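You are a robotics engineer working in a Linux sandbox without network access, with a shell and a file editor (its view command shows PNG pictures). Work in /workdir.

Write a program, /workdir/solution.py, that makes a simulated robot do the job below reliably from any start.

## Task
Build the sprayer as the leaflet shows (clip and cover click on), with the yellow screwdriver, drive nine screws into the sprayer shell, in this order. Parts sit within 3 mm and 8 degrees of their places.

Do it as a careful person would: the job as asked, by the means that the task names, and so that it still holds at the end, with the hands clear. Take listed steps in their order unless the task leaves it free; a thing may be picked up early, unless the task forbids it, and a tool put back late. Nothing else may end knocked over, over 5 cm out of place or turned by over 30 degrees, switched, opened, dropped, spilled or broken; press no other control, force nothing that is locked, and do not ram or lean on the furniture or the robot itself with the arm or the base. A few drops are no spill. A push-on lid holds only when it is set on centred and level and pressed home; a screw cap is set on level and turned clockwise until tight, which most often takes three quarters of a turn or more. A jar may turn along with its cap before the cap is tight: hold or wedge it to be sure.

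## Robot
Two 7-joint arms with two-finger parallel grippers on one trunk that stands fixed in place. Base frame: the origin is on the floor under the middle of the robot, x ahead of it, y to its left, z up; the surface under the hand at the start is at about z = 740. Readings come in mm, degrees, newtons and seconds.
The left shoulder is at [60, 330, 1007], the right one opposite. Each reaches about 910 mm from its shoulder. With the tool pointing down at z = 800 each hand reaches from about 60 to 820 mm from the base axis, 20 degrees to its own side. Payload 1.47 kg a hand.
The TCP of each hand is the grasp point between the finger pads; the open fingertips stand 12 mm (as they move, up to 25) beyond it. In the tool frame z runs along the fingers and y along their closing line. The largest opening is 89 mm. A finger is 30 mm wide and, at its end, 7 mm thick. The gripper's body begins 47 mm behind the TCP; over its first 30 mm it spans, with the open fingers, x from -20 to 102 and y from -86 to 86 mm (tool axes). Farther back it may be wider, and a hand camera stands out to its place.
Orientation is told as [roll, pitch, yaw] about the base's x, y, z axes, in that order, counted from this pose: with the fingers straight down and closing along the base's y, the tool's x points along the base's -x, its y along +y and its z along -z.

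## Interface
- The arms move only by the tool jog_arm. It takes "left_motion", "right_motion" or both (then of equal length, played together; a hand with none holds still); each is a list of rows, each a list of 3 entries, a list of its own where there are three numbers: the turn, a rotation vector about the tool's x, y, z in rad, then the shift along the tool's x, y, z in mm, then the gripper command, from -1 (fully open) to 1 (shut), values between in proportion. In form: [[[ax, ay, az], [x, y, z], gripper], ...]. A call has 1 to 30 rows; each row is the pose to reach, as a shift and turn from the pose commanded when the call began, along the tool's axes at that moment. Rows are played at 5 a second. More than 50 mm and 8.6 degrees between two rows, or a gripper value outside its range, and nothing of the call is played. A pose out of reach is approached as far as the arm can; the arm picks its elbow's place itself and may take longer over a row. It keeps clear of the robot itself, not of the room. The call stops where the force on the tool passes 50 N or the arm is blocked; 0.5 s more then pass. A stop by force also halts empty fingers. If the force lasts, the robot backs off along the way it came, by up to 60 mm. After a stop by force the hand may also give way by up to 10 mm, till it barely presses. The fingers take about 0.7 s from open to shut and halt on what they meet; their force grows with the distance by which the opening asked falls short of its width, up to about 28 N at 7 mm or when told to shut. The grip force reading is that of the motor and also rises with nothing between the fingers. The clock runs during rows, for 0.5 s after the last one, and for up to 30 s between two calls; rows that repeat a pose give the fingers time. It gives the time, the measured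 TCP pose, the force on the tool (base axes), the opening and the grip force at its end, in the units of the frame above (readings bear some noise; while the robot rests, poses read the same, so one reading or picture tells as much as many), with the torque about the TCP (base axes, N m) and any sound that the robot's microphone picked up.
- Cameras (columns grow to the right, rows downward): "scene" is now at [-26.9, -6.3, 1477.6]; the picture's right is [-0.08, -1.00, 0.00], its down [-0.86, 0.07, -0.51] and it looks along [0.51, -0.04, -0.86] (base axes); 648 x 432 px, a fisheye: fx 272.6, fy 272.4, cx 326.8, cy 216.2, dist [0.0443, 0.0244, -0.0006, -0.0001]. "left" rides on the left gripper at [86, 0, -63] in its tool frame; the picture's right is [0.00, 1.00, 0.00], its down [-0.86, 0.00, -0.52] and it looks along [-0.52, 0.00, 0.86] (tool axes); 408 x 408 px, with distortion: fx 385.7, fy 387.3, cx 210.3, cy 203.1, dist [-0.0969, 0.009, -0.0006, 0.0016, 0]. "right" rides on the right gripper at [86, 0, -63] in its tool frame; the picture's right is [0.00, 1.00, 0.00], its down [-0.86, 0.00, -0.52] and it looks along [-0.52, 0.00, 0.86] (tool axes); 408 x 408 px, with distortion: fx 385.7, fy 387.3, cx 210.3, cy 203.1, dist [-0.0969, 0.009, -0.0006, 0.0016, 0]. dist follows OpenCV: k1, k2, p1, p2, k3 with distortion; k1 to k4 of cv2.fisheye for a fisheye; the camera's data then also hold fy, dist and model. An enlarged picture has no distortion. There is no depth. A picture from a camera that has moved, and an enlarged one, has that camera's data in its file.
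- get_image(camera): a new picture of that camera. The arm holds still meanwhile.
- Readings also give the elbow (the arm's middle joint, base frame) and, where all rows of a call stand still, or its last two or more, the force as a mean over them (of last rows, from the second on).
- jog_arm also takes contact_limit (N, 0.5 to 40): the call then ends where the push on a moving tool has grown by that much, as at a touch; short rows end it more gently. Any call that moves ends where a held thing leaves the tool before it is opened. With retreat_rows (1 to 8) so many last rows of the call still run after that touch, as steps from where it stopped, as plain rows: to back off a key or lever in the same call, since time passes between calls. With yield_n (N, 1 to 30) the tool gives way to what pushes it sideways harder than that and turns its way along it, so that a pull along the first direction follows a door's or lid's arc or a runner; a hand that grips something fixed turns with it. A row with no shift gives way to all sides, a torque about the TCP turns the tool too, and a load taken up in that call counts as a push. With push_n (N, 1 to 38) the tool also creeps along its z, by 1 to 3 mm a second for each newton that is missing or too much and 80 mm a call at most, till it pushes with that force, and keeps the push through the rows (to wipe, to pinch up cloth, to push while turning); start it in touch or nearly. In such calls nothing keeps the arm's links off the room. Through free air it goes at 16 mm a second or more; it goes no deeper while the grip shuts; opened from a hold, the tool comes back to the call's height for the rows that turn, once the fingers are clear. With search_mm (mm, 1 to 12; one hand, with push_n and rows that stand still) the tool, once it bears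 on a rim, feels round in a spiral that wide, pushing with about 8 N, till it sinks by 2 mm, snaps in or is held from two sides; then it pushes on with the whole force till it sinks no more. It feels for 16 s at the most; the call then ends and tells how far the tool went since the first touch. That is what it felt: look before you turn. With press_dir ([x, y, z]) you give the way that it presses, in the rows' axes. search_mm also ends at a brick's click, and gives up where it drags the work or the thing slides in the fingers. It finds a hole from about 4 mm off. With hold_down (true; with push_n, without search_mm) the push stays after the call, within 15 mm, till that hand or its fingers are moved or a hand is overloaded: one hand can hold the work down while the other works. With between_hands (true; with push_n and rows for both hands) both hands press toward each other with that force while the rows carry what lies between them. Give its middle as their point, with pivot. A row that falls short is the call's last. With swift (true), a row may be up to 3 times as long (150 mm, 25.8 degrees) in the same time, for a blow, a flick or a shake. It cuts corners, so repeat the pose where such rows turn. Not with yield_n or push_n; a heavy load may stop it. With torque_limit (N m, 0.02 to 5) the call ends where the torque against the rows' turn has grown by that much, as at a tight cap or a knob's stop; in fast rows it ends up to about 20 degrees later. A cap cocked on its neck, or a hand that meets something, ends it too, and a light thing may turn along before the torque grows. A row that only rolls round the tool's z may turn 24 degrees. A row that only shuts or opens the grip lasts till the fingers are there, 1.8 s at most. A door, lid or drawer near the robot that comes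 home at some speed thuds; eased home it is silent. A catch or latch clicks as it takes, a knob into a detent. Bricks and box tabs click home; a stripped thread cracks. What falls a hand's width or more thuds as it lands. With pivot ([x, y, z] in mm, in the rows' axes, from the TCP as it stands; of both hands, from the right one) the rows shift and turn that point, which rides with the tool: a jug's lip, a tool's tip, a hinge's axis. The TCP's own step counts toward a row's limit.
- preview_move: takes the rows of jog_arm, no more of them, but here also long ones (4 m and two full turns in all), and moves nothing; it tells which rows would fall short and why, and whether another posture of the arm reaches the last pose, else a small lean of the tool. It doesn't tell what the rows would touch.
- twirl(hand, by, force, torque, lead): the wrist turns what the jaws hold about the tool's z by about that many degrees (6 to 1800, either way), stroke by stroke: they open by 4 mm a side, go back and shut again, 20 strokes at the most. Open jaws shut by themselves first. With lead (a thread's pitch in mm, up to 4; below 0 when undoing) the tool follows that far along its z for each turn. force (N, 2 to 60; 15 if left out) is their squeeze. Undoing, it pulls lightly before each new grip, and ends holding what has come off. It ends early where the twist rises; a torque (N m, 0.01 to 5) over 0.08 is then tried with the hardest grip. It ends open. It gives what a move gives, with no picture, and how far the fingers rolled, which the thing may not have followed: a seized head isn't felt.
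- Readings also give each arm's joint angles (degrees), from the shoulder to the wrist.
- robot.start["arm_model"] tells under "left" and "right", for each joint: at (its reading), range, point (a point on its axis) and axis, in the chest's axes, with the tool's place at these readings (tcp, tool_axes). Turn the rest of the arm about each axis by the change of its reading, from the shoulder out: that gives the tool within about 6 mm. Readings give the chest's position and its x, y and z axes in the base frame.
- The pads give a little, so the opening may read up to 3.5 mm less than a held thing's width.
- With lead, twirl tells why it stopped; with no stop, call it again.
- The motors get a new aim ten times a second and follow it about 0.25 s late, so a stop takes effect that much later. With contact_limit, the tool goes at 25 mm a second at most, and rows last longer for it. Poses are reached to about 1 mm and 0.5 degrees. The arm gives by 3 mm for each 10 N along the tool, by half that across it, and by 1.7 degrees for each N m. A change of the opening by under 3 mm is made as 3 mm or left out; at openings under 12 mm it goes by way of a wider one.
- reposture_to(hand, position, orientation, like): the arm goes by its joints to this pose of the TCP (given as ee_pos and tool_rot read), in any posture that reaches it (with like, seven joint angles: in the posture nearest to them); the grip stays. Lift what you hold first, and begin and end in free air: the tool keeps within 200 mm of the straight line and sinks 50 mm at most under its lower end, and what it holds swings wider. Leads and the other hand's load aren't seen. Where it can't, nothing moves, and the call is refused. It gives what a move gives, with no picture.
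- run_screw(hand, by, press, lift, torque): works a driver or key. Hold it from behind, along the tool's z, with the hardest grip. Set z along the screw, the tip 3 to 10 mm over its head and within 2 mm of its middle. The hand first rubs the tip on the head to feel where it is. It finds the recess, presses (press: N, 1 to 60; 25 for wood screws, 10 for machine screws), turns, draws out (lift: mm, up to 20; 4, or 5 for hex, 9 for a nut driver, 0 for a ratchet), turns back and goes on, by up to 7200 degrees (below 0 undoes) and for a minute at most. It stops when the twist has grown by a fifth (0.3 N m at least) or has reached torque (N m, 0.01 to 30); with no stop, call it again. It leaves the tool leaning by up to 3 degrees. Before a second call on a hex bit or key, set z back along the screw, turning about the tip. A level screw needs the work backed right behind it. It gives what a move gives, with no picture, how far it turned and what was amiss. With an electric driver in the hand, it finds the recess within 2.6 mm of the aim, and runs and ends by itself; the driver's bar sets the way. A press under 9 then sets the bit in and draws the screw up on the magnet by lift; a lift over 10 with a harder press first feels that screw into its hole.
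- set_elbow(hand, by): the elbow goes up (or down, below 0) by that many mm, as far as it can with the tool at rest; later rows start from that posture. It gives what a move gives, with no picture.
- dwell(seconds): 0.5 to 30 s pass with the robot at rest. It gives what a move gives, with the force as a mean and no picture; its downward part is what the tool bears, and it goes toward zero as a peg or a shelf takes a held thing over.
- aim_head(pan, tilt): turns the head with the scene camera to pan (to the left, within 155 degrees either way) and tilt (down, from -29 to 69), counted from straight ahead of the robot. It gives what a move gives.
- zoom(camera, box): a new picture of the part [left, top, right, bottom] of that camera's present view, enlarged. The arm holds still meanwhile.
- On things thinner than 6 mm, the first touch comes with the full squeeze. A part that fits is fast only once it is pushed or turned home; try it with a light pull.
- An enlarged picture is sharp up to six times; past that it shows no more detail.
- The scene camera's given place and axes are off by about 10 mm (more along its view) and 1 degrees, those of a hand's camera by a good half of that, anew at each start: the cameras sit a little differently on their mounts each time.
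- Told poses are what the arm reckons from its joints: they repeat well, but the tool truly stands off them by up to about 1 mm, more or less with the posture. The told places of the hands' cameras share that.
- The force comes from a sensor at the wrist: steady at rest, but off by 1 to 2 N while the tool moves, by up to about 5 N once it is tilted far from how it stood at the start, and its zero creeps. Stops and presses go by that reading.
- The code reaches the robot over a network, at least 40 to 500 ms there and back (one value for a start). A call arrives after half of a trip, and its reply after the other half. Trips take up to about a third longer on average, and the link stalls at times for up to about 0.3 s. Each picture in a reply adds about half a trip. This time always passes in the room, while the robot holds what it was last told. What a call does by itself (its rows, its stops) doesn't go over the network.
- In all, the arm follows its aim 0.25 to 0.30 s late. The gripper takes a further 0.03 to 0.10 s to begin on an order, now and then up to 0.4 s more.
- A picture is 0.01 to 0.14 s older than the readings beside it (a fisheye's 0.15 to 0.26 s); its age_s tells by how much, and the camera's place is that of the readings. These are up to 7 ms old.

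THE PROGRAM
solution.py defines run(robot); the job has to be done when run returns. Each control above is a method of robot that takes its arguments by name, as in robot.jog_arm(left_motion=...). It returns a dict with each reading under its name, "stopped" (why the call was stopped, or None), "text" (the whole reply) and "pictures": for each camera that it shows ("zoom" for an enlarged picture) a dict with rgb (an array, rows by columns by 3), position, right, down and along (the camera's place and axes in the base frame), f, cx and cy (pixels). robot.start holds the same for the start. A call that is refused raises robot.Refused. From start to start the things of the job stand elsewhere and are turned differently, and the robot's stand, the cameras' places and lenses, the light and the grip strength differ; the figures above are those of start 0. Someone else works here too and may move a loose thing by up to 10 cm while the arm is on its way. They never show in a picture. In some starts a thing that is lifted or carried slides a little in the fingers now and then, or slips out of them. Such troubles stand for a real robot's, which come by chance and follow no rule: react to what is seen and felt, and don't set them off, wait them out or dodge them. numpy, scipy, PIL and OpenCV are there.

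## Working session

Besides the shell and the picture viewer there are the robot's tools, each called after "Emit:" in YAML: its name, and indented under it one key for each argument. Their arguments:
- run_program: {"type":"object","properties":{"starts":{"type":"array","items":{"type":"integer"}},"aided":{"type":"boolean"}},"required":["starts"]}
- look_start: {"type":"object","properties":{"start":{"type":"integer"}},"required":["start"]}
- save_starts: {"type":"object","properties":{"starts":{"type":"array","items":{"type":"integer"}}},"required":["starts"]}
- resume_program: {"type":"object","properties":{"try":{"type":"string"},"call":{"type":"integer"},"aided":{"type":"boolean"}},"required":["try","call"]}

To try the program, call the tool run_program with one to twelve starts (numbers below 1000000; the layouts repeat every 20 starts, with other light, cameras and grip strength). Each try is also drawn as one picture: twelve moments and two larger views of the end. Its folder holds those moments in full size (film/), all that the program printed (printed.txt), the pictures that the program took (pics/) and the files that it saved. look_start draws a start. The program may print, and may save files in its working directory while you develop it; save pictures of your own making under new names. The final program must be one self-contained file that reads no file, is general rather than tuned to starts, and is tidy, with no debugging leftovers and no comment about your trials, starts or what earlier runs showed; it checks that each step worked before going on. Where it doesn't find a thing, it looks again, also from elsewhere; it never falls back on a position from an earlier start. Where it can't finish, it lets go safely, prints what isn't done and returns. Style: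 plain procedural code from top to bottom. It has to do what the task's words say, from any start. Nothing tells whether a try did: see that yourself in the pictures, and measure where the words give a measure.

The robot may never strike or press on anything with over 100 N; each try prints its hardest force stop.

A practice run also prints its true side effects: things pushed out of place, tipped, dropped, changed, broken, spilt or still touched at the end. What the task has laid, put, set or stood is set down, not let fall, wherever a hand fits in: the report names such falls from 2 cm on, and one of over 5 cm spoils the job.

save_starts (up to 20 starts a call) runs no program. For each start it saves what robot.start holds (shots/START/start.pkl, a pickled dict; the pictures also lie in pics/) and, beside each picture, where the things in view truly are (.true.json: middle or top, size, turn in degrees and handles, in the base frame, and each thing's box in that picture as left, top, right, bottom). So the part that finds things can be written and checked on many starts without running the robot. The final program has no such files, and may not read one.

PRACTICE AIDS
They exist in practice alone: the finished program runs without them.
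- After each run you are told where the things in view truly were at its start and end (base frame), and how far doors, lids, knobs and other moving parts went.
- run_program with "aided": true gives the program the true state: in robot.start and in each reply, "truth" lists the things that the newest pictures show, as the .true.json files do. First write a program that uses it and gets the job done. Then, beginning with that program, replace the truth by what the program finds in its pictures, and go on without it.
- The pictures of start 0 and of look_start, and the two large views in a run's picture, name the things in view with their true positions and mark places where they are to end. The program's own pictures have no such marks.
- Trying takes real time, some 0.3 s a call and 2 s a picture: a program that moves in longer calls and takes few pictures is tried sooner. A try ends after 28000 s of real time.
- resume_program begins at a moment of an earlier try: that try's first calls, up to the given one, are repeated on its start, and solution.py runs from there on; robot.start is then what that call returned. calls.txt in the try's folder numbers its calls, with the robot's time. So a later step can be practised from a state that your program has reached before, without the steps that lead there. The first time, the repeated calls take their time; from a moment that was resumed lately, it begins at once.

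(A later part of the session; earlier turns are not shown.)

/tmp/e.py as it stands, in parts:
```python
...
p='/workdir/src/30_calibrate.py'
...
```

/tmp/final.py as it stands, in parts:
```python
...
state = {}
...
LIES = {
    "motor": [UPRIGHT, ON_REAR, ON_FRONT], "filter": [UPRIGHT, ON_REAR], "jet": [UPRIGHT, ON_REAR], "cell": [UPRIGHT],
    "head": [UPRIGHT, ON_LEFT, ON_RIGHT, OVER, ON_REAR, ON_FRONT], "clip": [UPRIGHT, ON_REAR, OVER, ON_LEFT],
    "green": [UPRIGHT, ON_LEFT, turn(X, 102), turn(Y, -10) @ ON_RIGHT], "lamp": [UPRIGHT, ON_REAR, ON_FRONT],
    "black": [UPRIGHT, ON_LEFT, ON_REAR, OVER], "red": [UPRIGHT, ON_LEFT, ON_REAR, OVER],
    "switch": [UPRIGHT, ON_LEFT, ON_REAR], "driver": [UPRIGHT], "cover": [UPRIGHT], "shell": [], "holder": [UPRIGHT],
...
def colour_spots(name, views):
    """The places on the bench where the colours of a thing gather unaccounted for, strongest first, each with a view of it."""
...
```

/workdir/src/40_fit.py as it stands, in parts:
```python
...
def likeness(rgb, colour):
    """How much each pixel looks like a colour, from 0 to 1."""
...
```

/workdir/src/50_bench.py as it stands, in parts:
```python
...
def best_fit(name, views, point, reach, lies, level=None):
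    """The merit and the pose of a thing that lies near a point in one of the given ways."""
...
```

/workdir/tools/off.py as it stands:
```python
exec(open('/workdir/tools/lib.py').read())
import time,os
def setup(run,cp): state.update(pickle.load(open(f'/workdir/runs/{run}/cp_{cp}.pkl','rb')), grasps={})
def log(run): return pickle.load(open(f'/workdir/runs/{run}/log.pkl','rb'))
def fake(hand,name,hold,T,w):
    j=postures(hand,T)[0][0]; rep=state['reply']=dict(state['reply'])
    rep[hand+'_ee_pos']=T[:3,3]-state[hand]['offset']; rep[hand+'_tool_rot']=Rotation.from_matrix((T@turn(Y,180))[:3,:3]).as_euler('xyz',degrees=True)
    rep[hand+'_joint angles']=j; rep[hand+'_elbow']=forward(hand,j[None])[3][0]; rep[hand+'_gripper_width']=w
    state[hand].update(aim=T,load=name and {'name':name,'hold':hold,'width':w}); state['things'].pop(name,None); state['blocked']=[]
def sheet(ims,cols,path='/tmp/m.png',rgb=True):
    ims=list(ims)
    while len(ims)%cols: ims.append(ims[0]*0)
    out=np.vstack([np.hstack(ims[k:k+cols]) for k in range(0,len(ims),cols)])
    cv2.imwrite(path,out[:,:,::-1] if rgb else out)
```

View /tmp/m.png

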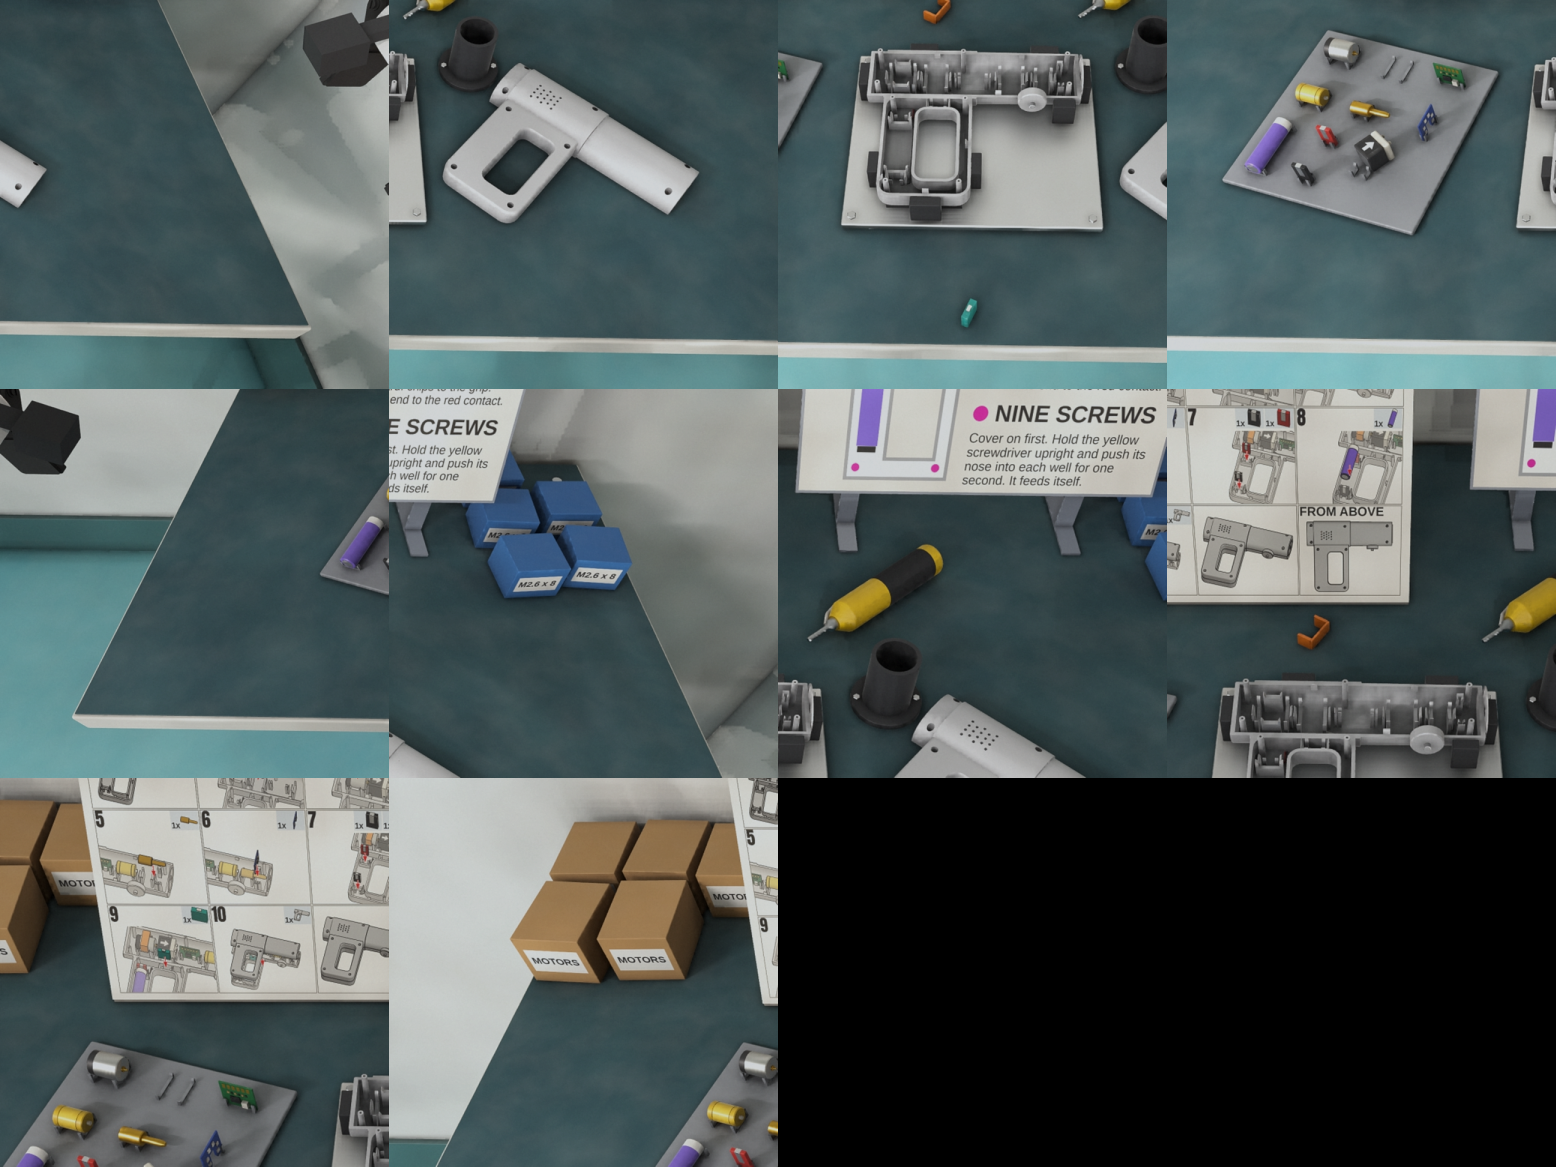

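```bash
cd /workdir; for d in runs/*_start2 runs/*_start22 runs/*_start42 runs/*_start62; do [ -f $d/out.txt ] && { echo $d; grep -m14 "found head" $d/out.txt | tr '\n' ';'; echo; grep -m2 "inspect head" $d/out.txt | cut -c1-120; }; done 2>/dev/null | tail -30; cat src/12_solids.py | sed -n 1,72p; sed -n 1,60p src/40_fit.py
```

```text
runs/021_start2
found head 1.83 [479.26, 284.85, 758.87];
inspect head left 1.62 [478.5, 284.39, 758.33] [-44.76, -0.63, 0.24] moved [1.04, 0.62] ground [0.78, 0.67]
runs/026_start2

runs/028_start2
found head 1.84 [478.45, 284.95, 758.99];
inspect head left 1.48 [478.57, 284.82, 759.15] [-43.85, 0.09, 0.68] moved [0.24, 1.14] ground [0.04, 0.69] 
runs/013_start22

runs/038_start42
found head 1.89 [478.48, 284.68, 758.93];
inspect head left 1.51 [478.61, 284.23, 758.96] [-44.2, -0.11, 0.2] moved [0.47, 0.6] ground [0.16, 0.23] 
runs/039_start62
found head 1.79 [479.42, 284.68, 759.05];
inspect head left 1.74 [478.74, 284.35, 758.65] [-44.43, -0.3, 0.35] moved [0.86, 0.48] ground [0.43, 0.46] 


# ---------------------------------------------------------------- convex solids

def solid(colour, corners):
    """A convex piece: its corners, its planes, and points along its edges with the two faces that meet there."""
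    corners = np.array(corners, float)
    hull = ConvexHull(corners)
    rim = []
    for face, (ends, adjacent) in enumerate(zip(hull.simplices, hull.neighbors)):
        for k, neighbour in enumerate(adjacent):
            first, second = hull.equations[[face, neighbour], :3]
            if face < neighbour and first @ second < 0.9999:
                a, b = corners[np.delete(ends, k)]
                length = np.linalg.norm(b - a)
                count = int(round(length / 1.5))
                rim += [[a + (b - a) * (j + 0.5) / count, (b - a) / length, first, second] for j in range(count)]
    return {"colour": colour, "corners": corners[hull.vertices], "rim": np.array(rim).reshape(-1, 4, 3),
            "planes": np.unique(hull.equations.round(4), axis=0)}


def block(colour, xs, ys, zs, bevel=0.0):
    signs = np.array([[a, b, c] for a in (-1, 1) for b in (-1, 1) for c in (-1, 1)])
    low, high = np.sort([xs, ys, zs]).T
    return solid(colour, np.vstack([(low + high) / 2 + signs * ((high - low) / 2 - bevel * (1 - axis)) for axis in np.eye(3)]))


def lathe(colour, profile, pose=np.eye(4)):
    """A round piece about the x axis, from pairs of place and radius."""
    angles = np.linspace(0, 2 * np.pi, 32 if max(r for _, r in profile) > 5 else 12, endpoint=False)
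    return solid(colour, apply(pose, [[x, r * np.cos(a), r * np.sin(a)] for x, r in profile for a in angles]))


def arch(colour, xs, middle, half_width, floor, height):
    """A vault along x with full shoulders."""
    angles = np.linspace(0.01, np.pi - 0.01, 21)
    across, up = np.sign(np.cos(angles)) * np.abs(np.cos(angles)) ** 0.6, np.sin(angles) ** 0.6
    return solid(colour, [[x, middle + half_width * a, floor + height * b] for x in xs for a, b in [(1, 0), (-1, 0), *zip(across, up)]])


def ribs(rows, pose, floor, colour="light"):
    """Blocks on a floor, from rows of x from, x to, y from, y to, top."""
    return [solid(colour, apply(pose, [[x, y, z] for x in row[:2] for y in row[2:4] for z in (floor, row[4])])) for row in rows]


def posts(x, inner, outer, top):
    """Rows for the four posts of a cradle."""
    return [(a * x - 1.5, a * x + 1.5, b * inner, b * outer, top) for a in (-1, 1) for b in (-1, 1)]


def corners_of(pieces):
    return np.vstack([piece["corners"] for piece in pieces])


def cast(bodies, eye, rays):
    """Where rays from the eye first meet one of the (pieces, pose) bodies: multiple of the ray, colour, normal.

    Only the first body keeps its colours.
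    """
    depth, colour, normal = np.full(len(rays), np.inf), np.full(len(rays), "", "U8"), np.zeros((len(rays), 3))
    for index, (pieces, pose) in enumerate(bodies):
        origin, local = apply(inverse(pose), eye), rays @ pose[:3, :3]
        for piece in pieces:
            planes = piece["planes"]
            facing = local @ planes[:, :3].T + 1e-12
            reach = -(planes[:, :3] @ origin + planes[:, 3]) / facing
            entry = np.where(facing < 0, reach, -np.inf)
            near = entry.max(1)
            hit = (near < np.where(facing > 0, reach, np.inf).min(1)) & (near < depth) & (near > 0)
            depth[hit], colour[hit] = near[hit], "other" if index else piece["colour"]
            normal[hit] = planes[entry[hit].argmax(1), :3] @ pose[:3, :3].T
    return depth, colour, normal


# ---------------------------------------------------------------- fitting a model to pictures

# Hue, its spread, and the least saturation. They allow for overexposure, which pales a colour and turns yellow greenish.
HUES = {"red": (0, 11, 0.4), "orange": (24, 8, 0.45), "brass": (41, 9, 0.4), "yellow": (54, 16, 0.45), "green": (137, 18, 0.2),
        "teal": (175, 7, 0.48), "table": (190, 16, 0.18), "blue": (227, 14, 0.26), "purple": (260, 16, 0.3)}
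# The brightness at which a grey begins to count, and from which it counts in full.
GREYS = {"light": (0.27, 0.4), "steel": (0.18, 0.26)}


def ramp(values, zero, one):
    return np.clip((values - zero) / (one - zero), 0, 1)


def likeness(rgb, colour):
    """How much each pixel looks like a colour, from 0 to 1."""
    hue, saturation, value = cv2.split(cv2.cvtColor(rgb / np.float32(255), cv2.COLOR_RGB2HSV))
    if colour in GREYS:
        return ramp(value, *GREYS[colour]) * ramp(saturation, 0.3, 0.18)
    if colour == "black":
        return np.maximum(ramp(value, 0.2, 0.13) * ramp(saturation, 0.7, 0.5), ramp(value, 0.42, 0.3) * ramp(saturation, 0.25, 0.15))
    middle, width, least = HUES[colour]
    vivid = ramp(saturation, 0.75 * least, 1.15 * least)
    return ramp(np.abs((hue - middle + 180) % 360 - 180), 1.5 * width, 0.8 * width) * vivid * ramp(value, 0.04, 0.1)


def tip_reach(opening):
    """How far the fingertips stand beyond the TCP."""
    return np.interp(opening, [0, 10, 22, 36, 53, 71, 89], [24.4, 25.1, 25.5, 24.6, 22.6, 18.4, 12.5])


FINGER = [block("black", (-15.6, 15.6), (-0.3, 7.5), (-40, 0.6)), block("black", (-15, 15), (0, 16), (-70, -10.5))]
PALM = [block("light", (-22, 34), (-54, 54), (-185, -44))]


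def gripper_at(pose, opening):
    """A gripper as bodies for casting rays."""
    return [(PALM, pose)] + [(FINGER, pose @ turn(Z, half) @ shift(0, opening / 2, tip_reach(opening))) for half in (0, 180)]


def fingers_in(view):
    """The grippers as they stood for a view, if they were near enough to matter."""
    return [body for pose, opening in view["hands"].values() if view["camera"] != "scene" for body in gripper_at(pose, opening)]


def outline(pieces, pose, view, others):
    """Points on a model's edges that a view shows, the way across each edge, and the colours on its two sides."""
    eye = view["pose"][:3, 3]
    point, along, first, second = (np.vstack([piece["rim"] for piece in pieces]) @ pose[:3, :3].T).transpose(1, 0, 2)
    ray = point + pose[:3, 3] - eye
    front = np.array([(ray * first).sum(1) < 0, (ray * second).sum(1) < 0])
    across = np.cross(ray / np.linalg.norm(ray, axis=1, keepdims=True), along)
    length = np.linalg.norm(across, axis=1)
    keep = ((front[0] != front[1]) | front[0] & ((first * second).sum(1) < 0.45)) & (length > 0.3)
    pixel = project(view, eye + ray)
    keep &= ((pixel > 4) & (pixel < np.array(view["rgb"].shape[1::-1]) - 5)).all(1)
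    ray, across, out = ray[keep], across[keep] / length[keep, None], (first + second)[keep]
    rays = np.vstack([ray + 0.03 * out, ray - 0.35 * across, ray + 0.35 * across])
    depth, colour, normal = (np.array(np.split(a, 3)) for a in cast([(pieces, pose)] + others, eye, rays))
```

```bash
cd /workdir; cat src/30_calibrate.py; sed -n 60,179p src/40_fit.py
```

```text
def match_pattern(points, pattern, tolerance):
    """Lays most of a flat pattern on the points. Returns how many it meets, its level pose and where its points fall."""
    seen, wanted = points[:, 0] + 1j * points[:, 1], pattern[:, 0] + 1j * pattern[:, 1]
    tree, best = cKDTree(points[:, :2]), (0, 1, 0)
    for a, b in zip(*np.triu_indices(len(wanted), 1)):
        factor = (seen[None] - seen[:, None]) / (wanted[b] - wanted[a])
        first, second = np.nonzero(np.abs(np.abs(factor) - 1) < 0.09)
        if abs(wanted[b] - wanted[a]) < 80 or not len(first):
            continue
        factor = factor[first, second]
        laid = seen[first, None] + factor[:, None] * (wanted - wanted[a])
        score = np.clip(1 - (tree.query(np.stack([laid.real, laid.imag], -1))[0] / tolerance) ** 4, 0, 1).sum(1)
        k = score.argmax()
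        if score[k] > best[0]:
            best = (score[k], factor[k], seen[first[k]] - factor[k] * wanted[a])
    score, factor, origin = best
    laid = origin + factor * wanted
    return score, shift(origin.real, origin.imag, 0) @ turn(Z, np.degrees(np.angle(factor))), np.column_stack([laid.real, laid.imag])


def holes_in(views, height, radius, rim, least):
    """The holes of several views, as (view, pixel) pairs and as points at the given height."""
    found = [(view, pixel) for view in views for pixel in find_holes(view, height, radius, rim, least)]
    return found, np.array([on_level(view, pixel, height) for view, pixel in found]).reshape(-1, 3)


def sight_bosses(views, pose, least=0.8):
    """Matches the holes in views of one camera place to the bosses of a shell near the pose."""
    height = apply(pose, BOSSES)[:, 2].mean()
    found, points = holes_in(views, height, 1.0, 2.2, least)
    near = np.linalg.norm(points - pose[:3, 3], axis=1) < 180
    flat = on_level(views[0], project(views[0], apply(pose, BOSSES)), height)
    score, turned, laid = match_pattern(points[near], flat - pose[:3, 3], 4.0)
    if score < 4.5 or gap(turned, np.eye(4))[1] > 8:
        return []
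    distance, index = cKDTree(laid).query(points[:, :2])
    return [(view, pixel, boss) for (view, pixel), off, boss in zip(found, distance, index) if off < 5]


def adjust(camera, groups, pose, freedom):
    """Fits the shell's pose, within its freedom, and the error of a camera's mount to groups of bosses seen from one place each."""
    spread = np.hstack([freedom, [0.012] * 3 + [7, 7, 12], ([0.0012] * 3 + [0.4] * 3) * len(groups)])
    rays = [np.array([(pixel - view["middle"]) / view["f"] for view, pixel, _ in group]) for group in groups]

    def misses(values):
        steps = [nudge(step) for step in (values * spread).reshape(-1, 6)]
        out = [values]
        for group, ray, jitter in zip(groups, rays, steps[2:]):
            eye = group[0][0]["pose"] @ steps[1] @ jitter
            local = apply(inverse(eye) @ pose @ steps[0], BOSSES[[boss for *_, boss in group]])
            miss = (local[:, :2] - ray * local[:, 2:]).ravel() / (0.25 if camera == "scene" else 0.06)
            out.append(miss / (1 + (miss / 4) ** 2) ** 0.25)
        return np.concatenate(out)

    steps = (least_squares(misses, np.zeros(len(spread)), method="lm").x * spread).reshape(-1, 6)
    state[camera]["error"] = state[camera]["error"] @ nudge(steps[1])
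    return pose @ nudge(steps[0])


def spread_viewpoints(hand, point, distance, count):
    """Reachable viewpoints of a point that differ from each other as much as possible."""
    poses = np.array([viewpoint(hand, point, distance, yaw, tilt) for yaw in range(0, 360, 15) for tilt in (-12, 10, 31)])
    joints, ease = postures(hand, poses)
    good = (ease > 0.3) & ((poses @ state[hand]["mount"])[:, 0, 3] < point[0] + 110)
    poses, roll = poses[good], joints[good, 6]
    chosen = [np.abs(roll).argmax()]
    while len(chosen) < min(count, len(poses)):
        apart = np.linalg.norm((poses[:, None] - poses[chosen])[..., :3, :3] * [1, 1, 2], axis=(2, 3))
        chosen.append(apart.min(1).argmax())
    return poses[sorted(chosen, key=lambda k: roll[k])]


def look_at_bosses(hand, pose):
    return [look(hand, apply(pose, BOSSES[group].mean(0)), 125) for group in BOSS_GROUPS]


def survey():
    """Enlarged pictures of the whole bench from the head."""
    for hand in HANDS:
        park(hand)
    return [look("scene", np.array([x, y, TABLE]), 380) for x in (440, 750) for y in (-560, -280, 0, 280, 560)]


def places_by_marks(name, views, tolerance):
    """Where the pattern of the shell's or the cover's screw holes shows in pictures from one place."""
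    level = TABLE + (SHELL_MIDDLE if name == "shell" else 13.5)
    height = level + MARKS[name][:, 2].mean()
    points = [on_level(view, pixel, height) for view in views
              for pixel in find_marks(name, view, on_level(view, np.array(view["rgb"].shape[1::-1]) / 2, height))]
    score, pose, _ = match_pattern(np.reshape(points, (-1, 3)), MARKS[name], tolerance)
    say("found", name, score)
    return [raised(pose, level)] if score > (5.2 if name == "shell" else 4.2) else []


def find_shell():
    for tolerance in (2.5, 3.5, 5):
        for pose in places_by_marks("shell", survey(), tolerance):
            return pose
    raise Trouble("the shell was not found")


def levelled(pose):
    """The nearest pose that is level at the height of a shell in its nest."""
    return shift(pose[0, 3], pose[1, 3], TABLE + SHELL_MIDDLE) @ turn(Z, heading(pose[:3, 0]))


def balance(camera, views, pose):
    """Sets a camera's gains so that the grey shell at the pose comes out neutral, and the views at a middling brightness."""
    pixels = np.vstack([view["rgb"][covered(view, [(SHAPES["shell"], pose)]) > 0] for view in views]).astype(float)
    high = pixels.max(1)
    pixels = pixels[(high > 0.6 * np.median(high)) & (high < 237) & (pixels.min(1) > 0.7 * high)]
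    brightness = np.mean([view["rgb"].mean() for view in views]) / 108
    state[camera]["gains"] = state[camera]["gains"] / np.median(pixels / pixels.mean(1, keepdims=True), axis=0) / brightness
    say("balance", camera, state[camera]["gains"])


def calibrate():
    """Finds the shell and, by its bosses, how the cameras sit on their mounts and by how much the arms differ."""
    pose = find_shell()
    views = [look("scene", pose[:3, 3], 290)]
    from_head = sight_bosses(views, pose, 0.65)
    balance("scene", views, pose)
    found = []
    for hand in HANDS:
        groups = []
        for station in spread_viewpoints(hand, pose[:3, 3], 330, 6):
            travel(hand, station)
            groups += filter(None, [sight_bosses(look_at_bosses(hand, pose), pose)])
        park(hand)
        if len(groups) < 3:
            raise Trouble(f"the {hand} camera did not make out the shell")
        balance(hand, [view for group in groups for view, _, _ in group], pose)
        pose = adjust(hand, groups, pose, [0.1, 0.1, 1, 99, 99, 99])
        found.append(pose)
    pose = blend(*found, 0.5)
    if gap(pose, levelled(pose))[0] < 3 and gap(pose, levelled(pose))[1] < 1:
        pose = levelled(pose)
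    for hand, own in zip(HANDS, found):
        state[hand]["offset"] = pose[:3, 3] - own[:3, 3]
        state[hand]["aim"] = shift(state[hand]["offset"]) @ state[hand]["aim"]
    if from_head:
        adjust("scene", [from_head], pose, [0.001] * 3 + [0.5] * 3)
    state["things"]["shell"] = pose
    depth, colour, normal = (np.array(np.split(a, 3)) for a in cast([(pieces, pose)] + others, eye, rays))
    step = (colour[1] != colour[2]) | ((normal[1] * normal[2]).sum(1) < 0.5)
    keep = ((depth[0] - 1) * np.linalg.norm(ray, axis=1) > -0.3) & step
    return eye + ray[keep], across[keep], colour[1:, keep]


def edge_offsets(view, points, across, colours, reach):
    """How far across, in mm, the picture's best edge lies from each point, and how well it suits."""
    scale = scale_at(view, points.mean(0))
    pace = max(1 / scale, reach / 12)
    count = int(np.ceil(reach / pace)) + 3
    offsets = np.arange(-count, count + 1) * pace
    pixels = project(view, points[:, None] + offsets[:, None] * across[:, None]).astype(np.float32)
    smooth = cv2.GaussianBlur(view["rgb"].astype(np.float32), (0, 0), max(0.8, 0.6 * pace * scale))
    profile = cv2.remap(smooth, pixels[..., 0], pixels[..., 1], cv2.INTER_LINEAR, borderMode=cv2.BORDER_REPLICATE)
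    slope = np.linalg.norm(profile[:, 3:-1] - profile[:, 1:-3], axis=2)
    change = np.zeros_like(slope)
    for colour in set(colours.ravel()) - {"", "other"}:
        like = likeness(profile, colour)
        change += (like[:, :-4] - like[:, 4:]) * ((colours[0] == colour) * 1 - (colours[1] == colour))[:, None]
    suit = slope / (slope + 18) * np.clip(0.45 + 0.8 * change, 0.1, 1)
    crest = (slope[:, 1:-1] >= slope[:, :-2]) & (slope[:, 1:-1] >= slope[:, 2:])
    best = (suit[:, 1:-1] * crest * np.exp(-(offsets[3:-3] / reach) ** 2)).argmax(1) + 1
    rows = np.arange(len(best))
    before, top, after = (slope[rows, best + k] for k in (-1, 0, 1))
    fine = np.clip(0.5 * (after - before) / np.maximum(2 * top - before - after, 1e-3), -0.5, 0.5)
    return offsets[best + 2] + fine * pace, suit[rows, best] * crest[rows, best - 1]


WIDE = np.array([4, 3, 2, 1.4, 1, 0.7, 0.7])


def refine(pieces, pose, views, freedom, others=(), reaches=WIDE[1:], axes=np.eye(4)):
    """Draws a model's edges onto those of the views. The freedom gives degrees and mm along the given axes.

    Returns the pose and the share of the edges that the pictures bear out.
    """
    spread = np.concatenate([np.radians(freedom[:3]), freedom[3:]])
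    frame = axes[:3, :3]
    start, values, share = pose, np.zeros(6), 0.0
    for reach in reaches:
        rows, found = [], []
        for view in views:
            points, across, colours = outline(pieces, pose, view, list(others) + fingers_in(view))
            if len(points) > 3:
                rows.append(np.hstack([np.cross(points - pose[:3, 3], across) @ frame, across @ frame]) * spread)
                found.append(edge_offsets(view, points, across, colours, reach))
        if not rows:
            return pose, 0.0
        rows, (offset, suit) = np.vstack(rows), np.hstack(found)
        step = np.zeros(6)
        for _ in range(4):
            weight = 4 * suit / (1 + ((offset - rows @ step) / (0.3 * reach)) ** 2)
            step = np.linalg.solve(rows.T * weight @ rows + np.eye(6), rows.T * weight @ offset - values)
        values += step
        pose = shift(start[:3, 3] + frame @ (values * spread)[3:]) @ turn(frame @ (values * spread)[:3]) @ shift(-start[:3, 3]) @ start
        share = np.mean((np.abs(offset - rows @ step) < 0.6 * reach) * ramp(suit, 0.08, 0.2))
    return pose, share


def marks_offset(name, view, pose):
    """By how much the screw holes of the shell or the cover show off their places in a view; zero where too few are made out."""
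    radius = HOLE_RADII[name]
    line = np.linspace(-1, 1, 13) * (radius + 1.4)
    disc = np.array([(x, y, 0) for x in line for y in line if np.hypot(x, y) < radius + 1.39])
    pattern = ramp(np.linalg.norm(disc, axis=1), radius - 0.5, radius + 0.5)
    pattern = (pattern - pattern.mean()) / np.linalg.norm(pattern - pattern.mean())
    line = np.arange(-4, 4.1, 0.25)
    offsets = np.stack(np.meshgrid(line, line, line[8:-8:4]), -1).reshape(-1, 3) @ view["pose"][:3, :3].T
    votes, marks = -0.01 * (offsets ** 2).sum(1), apply(pose, MARKS[name])
    for mark in marks[in_sight(view, marks)]:
        pixels = project(view, mark + offsets[:, None] + disc).astype(np.float32)
        seen = cv2.remap(grey(view), pixels[..., 0], pixels[..., 1], cv2.INTER_CUBIC)
        seen -= seen.mean(1, keepdims=True)
        votes += np.maximum(seen @ pattern / (np.linalg.norm(seen, axis=1) + 10), 0) ** 2
    say("   anchor", view["camera"], votes.max(), offsets[votes.argmax()])
    return offsets[votes.argmax()] * (votes.max() > 1.25)


def find_wells(view, point):
    """Pixels of the dark spots in a view that are of a well's size at the distance of the point."""
    scale = scale_at(view, point)
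    image = cv2.GaussianBlur(grey(view), (0, 0), 0.7)
    ground = cv2.morphologyEx(image, cv2.MORPH_CLOSE, cv2.getStructuringElement(cv2.MORPH_ELLIPSE, (2 * int(5 * scale) + 1,) * 2))
    _, _, boxes, middles = cv2.connectedComponentsWithStats(((image < 0.68 * ground) & (ground > 60)).astype(np.uint8))
    area = boxes[:, 4] / scale ** 2
    return middles[(area > 12) & (area < 60) & (boxes[:, 2:4].max(1) < 11 * scale) & (boxes[:, 4] > 0.45 * boxes[:, 2] * boxes[:, 3])]


def find_marks(name, view, point):
    """Pixels in a view that may be screw holes of the shell or the cover, near a point."""
    return find_wells(view, point) if name == "cover" else find_holes(view, point[2], 1.0, 2.2, 0.65)


def fit_marks(name, pose, views, freedom):
    """Fits the shell or the cover, from a few mm off, to its screw holes. Returns the merit, 2 at best, and the pose."""
    spread, marks = np.concatenate([np.radians(freedom[:3]), freedom[3:]]), MARKS[name]
    outward = np.column_stack([np.zeros(9), (name == "cover") * (marks[:, 1] > 30) * (marks[:, 1] - 60) / 28, np.ones(9)])
    spots = []
    for view in views:
        towards = apply(inverse(pose), view["pose"][:3, 3]) - marks
        facing = (outward * towards).sum(1) > 0.4 * np.linalg.norm(outward, axis=1) * np.linalg.norm(towards, axis=1)
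        shown = marks[facing & in_sight(view, apply(pose, marks))]
        pixels = find_marks(name, view, apply(pose, shown.mean(0))) if len(shown) else []
        spots += [(view, mark, pixels) for mark in shown if len(pixels)]

    def misses(values):
        out = []
        for view, mark, pixels in spots:
            point = apply(pose @ nudge(values * spread), mark)
            offsets = (pixels - project(view, point)) / scale_at(view, point)
            out.append(offsets[np.linalg.norm(offsets, axis=1).argmin()])
        return np.array(out).reshape(-1, 2)

    values = np.zeros(6)
    for scale in (freedom[4], 1.5, 0.5):
        values = least_squares(lambda v: np.append(misses(v), 0.2 * v), values, loss="cauchy", f_scale=scale).x
    met = {(*mark, *view["pose"][:3, 3].round(-1)) for (view, mark, _), miss in zip(spots, misses(values)) if np.linalg.norm(miss) < 0.9}
    eyes = {tuple(view["pose"][:3, 3].round(-1)) for view in views}
    return min(len(met) / (2.5 * len(eyes)), 2), pose @ nudge(values * spread)
```

```bash
cd /workdir; grep -h "balance" runs/052_*/out.txt | paste - - - ; cat > /tmp/a.py <<'E'
exec(open('/workdir/tools/off.py').read())
setup('052_start242','shell')
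V=state['first survey']
v=V[3]
ims=[]
for g in (1,1.2):
    rgb=np.clip(v['rgb']*g,0,255).astype(np.uint8)[30:430,80:560]
    ims+=[rgb]+[np.dstack([likeness(rgb,c)*255]*3).astype(np.uint8) for c in ('black','light')]
sheet(ims,3)
for k in ('head','clip','switch'): state['things'].pop(k)
for g in (0.9,1,1.1,1.2):
    W=[dict(v,rgb=np.clip(v['rgb']*g,0,255).astype(np.uint8)) for v in V]
    print(g,[p.round()[:2].tolist() for p,_ in colour_spots('head',W)][:14])
    print(best_fit('head',[W[3]],np.array([478,284,752.]),11,LIES['head'])[0])
E
python /tmp/a.py
```

```text
balance scene [0.61, 0.64, 0.67]	balance left [0.86, 0.9, 0.95]	balance right [0.84, 0.86, 0.88]
balance scene [1.34, 1.39, 1.44]	balance left [1.14, 1.18, 1.2]	balance right [1.08, 1.12, 1.15]
balance scene [0.82, 0.83, 0.84]	balance left [0.72, 0.76, 0.8]	balance right [0.86, 0.85, 0.85]
balance scene [1.06, 1.02, 0.96]	balance left [1.4, 1.42, 1.43]	balance right [1.11, 1.15, 1.18]
balance scene [0.9, 0.93, 0.91]	balance left [0.97, 0.92, 0.86]	balance right [0.95, 0.98, 0.96]
balance scene [0.95, 0.96, 0.92]	balance left [0.99, 1.0, 0.98]	balance right [0.92, 0.91, 0.89]
balance scene [0.81, 0.8, 0.77]	balance left [0.97, 0.97, 0.95]	balance right [1.03, 1.04, 1.02]
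balance scene [0.92, 0.92, 0.85]	balance left [1.79, 1.74, 1.58]	balance right [0.97, 0.96, 0.9]
balance scene [1.77, 1.65, 1.57]	balance left [1.07, 1.01, 0.96]	balance right [1.12, 1.07, 1.02]
0.9 [[577.0, -30.0], [595.0, 96.0], [594.0, 198.0], [467.0, 289.0], [596.0, -103.0], [572.0, 99.0], [575.0, -71.0], [533.0, 370.0], [445.0, 74.0], [569.0, 48.0], [628.0, 323.0], [634.0, 338.0], [533.0, -36.0], [532.0, 77.0]]
1.8364991980534726
1 [[574.0, -34.0], [628.0, 328.0], [470.0, 287.0], [583.0, 95.0], [590.0, -100.0], [570.0, 47.0], [535.0, -8.0], [575.0, -73.0], [568.0, 20.0], [445.0, 74.0], [591.0, 200.0], [565.0, 348.0], [531.0, 79.0], [533.0, -40.0]]
1.7708293300482536
1.1 [[572.0, -38.0], [473.0, 285.0], [589.0, 100.0], [567.0, 46.0], [625.0, 332.0], [587.0, -100.0], [575.0, -73.0], [568.0, 20.0], [535.0, -8.0], [442.0, 74.0], [531.0, 77.0], [613.0, -721.0], [574.0, -677.0], [533.0, -42.0]]
1.7001087584803183
1.2 [[473.0, 283.0], [569.0, -38.0], [589.0, 100.0], [587.0, -100.0], [575.0, -73.0], [567.0, 49.0], [565.0, 22.0], [442.0, 74.0], [969.0, -100.0], [619.0, 333.0], [531.0, 77.0], [535.0, -6.0], [848.0, 421.0], [536.0, -42.0]]
1.6240456565092969
```

View /tmp/m.png

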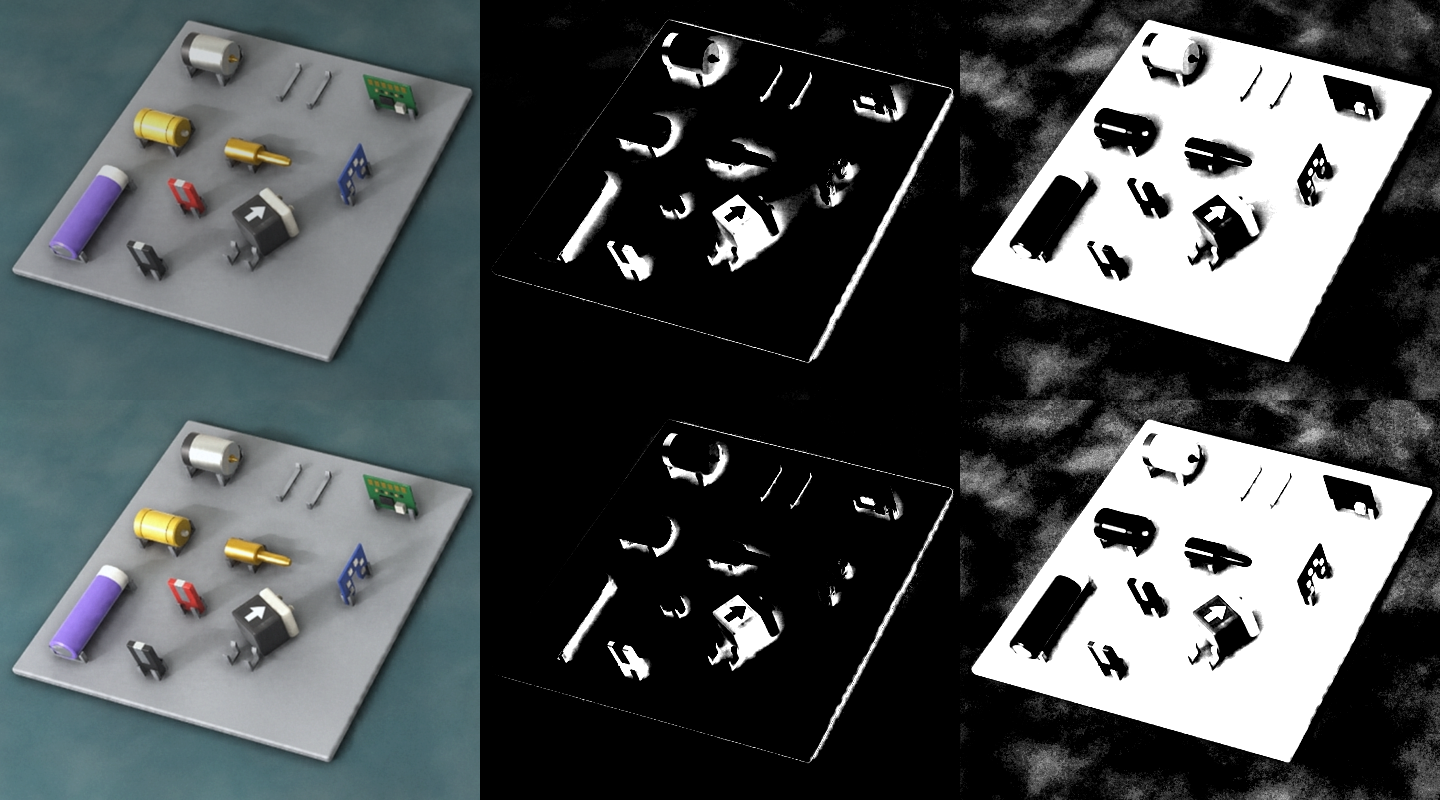

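```bash
cd /workdir; nproc; free -g | head -2; ls -d runs/*/cp_shell.pkl | wc -l; ls runs/*/cp_shell.pkl | sed 's/runs\///; s/\/cp_shell.pkl//' | tr '\n' ' '; cat tools/lib.py; cat tools/ed.py; cat tools/build.sh; cat src/dev.py
```

```text
2
               total        used        free      shared  buff/cache   available
Mem:               3           0           2           0           1           3
64
032_start1 032_start9 034_start1 034_start10 034_start3 034_start9 035_start11 035_start12 036_start10 036_start13 036_start14 036_start15 036_start16 036_start17 036_start18 036_start19 036_start3 037_start15 037_start20 037_start33 037_start35 037_start36 037_start37 037_start39 037_start50 038_start41 038_start42 038_start43 038_start44 038_start45 038_start46 038_start47 038_start48 038_start49 038_start51 039_start52 039_start53 039_start54 039_start55 039_start56 039_start57 039_start58 039_start59 039_start60 039_start61 039_start62 039_start68 041_start66 041_start67 041_start72 041_start74 041_start77 041_start79 041_start81 041_start88 052_start168 052_start234 052_start242 052_start246 052_start248 052_start285 052_start305 052_start318 052_start55 import sys,glob,pickle
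sys.path.insert(0,'/workdir/tools')
from vis import *
for _f in sorted(glob.glob('/workdir/src/[0-9]*.py')): exec(compile(open(_f).read(),_f,'exec'))
np.set_printoptions(precision=2,suppress=True,linewidth=170)
def ortho(view, frame, u0, u1, v0, v1, w, ppm=12, grid=5):
    """top-down resample in a frame at height w; u to the right, v up"""
    us=u0+(np.arange(int((u1-u0)*ppm))+.5)/ppm; vs=v1-(np.arange(int((v1-v0)*ppm))+.5)/ppm
    U,V=np.meshgrid(us,vs); px=project(view,apply(frame,np.stack([U,V,np.full_like(U,w)],-1))).astype(np.float32)
    im=cv2.remap(view['rgb'],px[...,0],px[...,1],cv2.INTER_CUBIC)
    if grid:
        for u in np.arange(np.ceil(u0),u1):
            x=int((u-u0)*ppm); big=u%grid==0
            cv2.line(im,(x,0),(x,10 if big else 4),(255,255,0),1)
            if u%(2*grid)==0: cv2.putText(im,'%d'%u,(x-10,24),0,0.4,(255,255,0),1,cv2.LINE_AA)
        for v in np.arange(np.ceil(v0),v1):
            y=int((v1-v)*ppm); big=v%grid==0
            cv2.line(im,(0,y),(10 if big else 4,y),(255,255,0),1)
            if v%(2*grid)==0: cv2.putText(im,'%d'%v,(12,y+4),0,0.4,(255,255,0),1,cv2.LINE_AA)
    return im
def stretch(im,lo=1,hi=99.5):
    a,b=np.percentile(im,[lo,hi]); return np.clip((im.astype(float)-a)/(b-a)*255,0,255).astype(np.uint8)
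def overlay(view,pieces,pose,k=2,others=(),img=None):
    im=cv2.resize(view['rgb'],None,fx=k,fy=k,interpolation=cv2.INTER_CUBIC) if img is None else img
    p,a,c=outline(pieces,pose,view,list(others)+fingers_in(view))
    for q in project(view,p): cv2.circle(im,tuple(int(round(x*16)) for x in (q+.5)*k-.5),14,(255,0,255),-1,cv2.LINE_AA,4)
    return im
def around(view,im,point,field,k=2,size=300):
    q=(project(view,point)+.5)*k; h=field*scale_at(view,point)*k/2
    M=np.array([[size/(2*h),0,size/2-q[0]*size/(2*h)],[0,size/(2*h),size/2-q[1]*size/(2*h)]])
    return cv2.warpAffine(im,M,(size,size),flags=cv2.INTER_LINEAR)
def ypr(p): return Rotation.from_matrix(p[:3,:3]).as_euler('ZYX',degrees=True)
NAMES={'motor':'pump motor','head':'pump head','clip':'orange motor clip','filter':'line filter','green':'green circuit board','jet':'brass jet','lamp':'blue lamp board','black':'black contact','red':'red contact','cell':'sprayer cell','switch':'teal micro switch','driver':'yellow screwdriver','cover':'sprayer cover'}
import json
def pic(f,camera='right'):
    j=json.load(open(f[:-4]+'.json')); t=told_pose(j)
    return dict(camera=camera,rgb=cv2.imread(f)[:,:,::-1].copy(),told=t,pose=t,f=j['f'],middle=np.array([j['cx'],j['cy']]),hands={})
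def say(*a): print(*[np.round(x, 2).tolist() if isinstance(x, (np.ndarray, float)) else x for x in a])
def keep(v,t): return v
def ypr_(p): return ypr(p)
TRUTH={}
def truth_of(n): return ""
def sub(p,a,b,n=1):
    s=open(p).read(); assert a in s,(p,a); open(p,'w').write(s.replace(a,b) if n==0 else s.replace(a,b,n))
def cut(p,a,b,new):
    s=open(p).read(); i=s.index(a); j=s.index(b,i) if b else len(s); open(p,'w').write(s[:i]+new+s[j:])
#!/bin/bash
cd /workdir; cat src/[0-9]*.py src/dev.py ${1:-/tmp/main.py} > solution.py; python3 -m py_compile solution.py && echo built


import pickle, time
LOG = []
OUT = open('out.txt', 'w', buffering=1)
NAMES={'motor':'pump motor','head':'pump head','clip':'orange motor clip','filter':'line filter','green':'green circuit board','jet':'brass jet','lamp':'blue lamp board','black':'black contact','red':'red contact','cell':'sprayer cell','switch':'teal micro switch','driver':'yellow screwdriver','cover':'sprayer cover','shell':'sprayer shell'}
def say(*a):
    print(*[np.round(x, 2).tolist() if isinstance(x, (np.ndarray, float, np.floating)) else x for x in a], file=OUT)
def keep(view, tag):
    for t in state["reply"].get('truth') or []: TRUTH[t['name']] = t
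    view['tag'] = tag; LOG.append(view); return view
def dump():
    pickle.dump(LOG, open('log.pkl', 'wb'))
def keep_state():
    LOG.append({'tag': 'state', 'state': {k: v for k, v in state.items() if k not in ('robot', 'grasps')}})
TRUTH = {}
def truth_of(name):
    t = TRUTH.get(NAMES.get(name))
    return ("TRUE", t.get("centre"), t.get("yaw"), t.get("tilt")) if t else ""
def ypr_(p): return Rotation.from_matrix(p[:3,:3]).as_euler('ZYX',degrees=True)
COUNT, KEYS = [0], set()
CHAOS = {"calls": 0}
import traceback
def checkpoint(tag):
    say("CHECKPOINT", tag, COUNT[0], state["reply"]["t"])
    say("=====", tag, state["reply"]["t"], time.process_time())
    pickle.dump({k: v for k, v in state.items() if k not in ('robot', 'grasps')}, open('cp_%s.pkl' % tag, 'wb'))
def restore(robot, path):
    state.update(pickle.load(open(path, 'rb')), robot=robot, grasps={})
whole = run
def job(robot, resume=None, until=None):
    try:
        if not resume:
            return whole(robot)
        restore(robot, resume)
        try:
            for name in ["shell", *SEATS, "screws"]:
                if name in state["done"] or name == "shell" and state["done"]: continue
                checkpoint(name)
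                take_step(name)
                state["done"].append(name)
                if name == until: break
        except Trouble as trouble:
            say("FAILED", trouble)
        persist(recover)
        say("DONE", state["done"][-1:], state["reply"]["t"], time.process_time())
    finally:
        keep_state(); dump()
```

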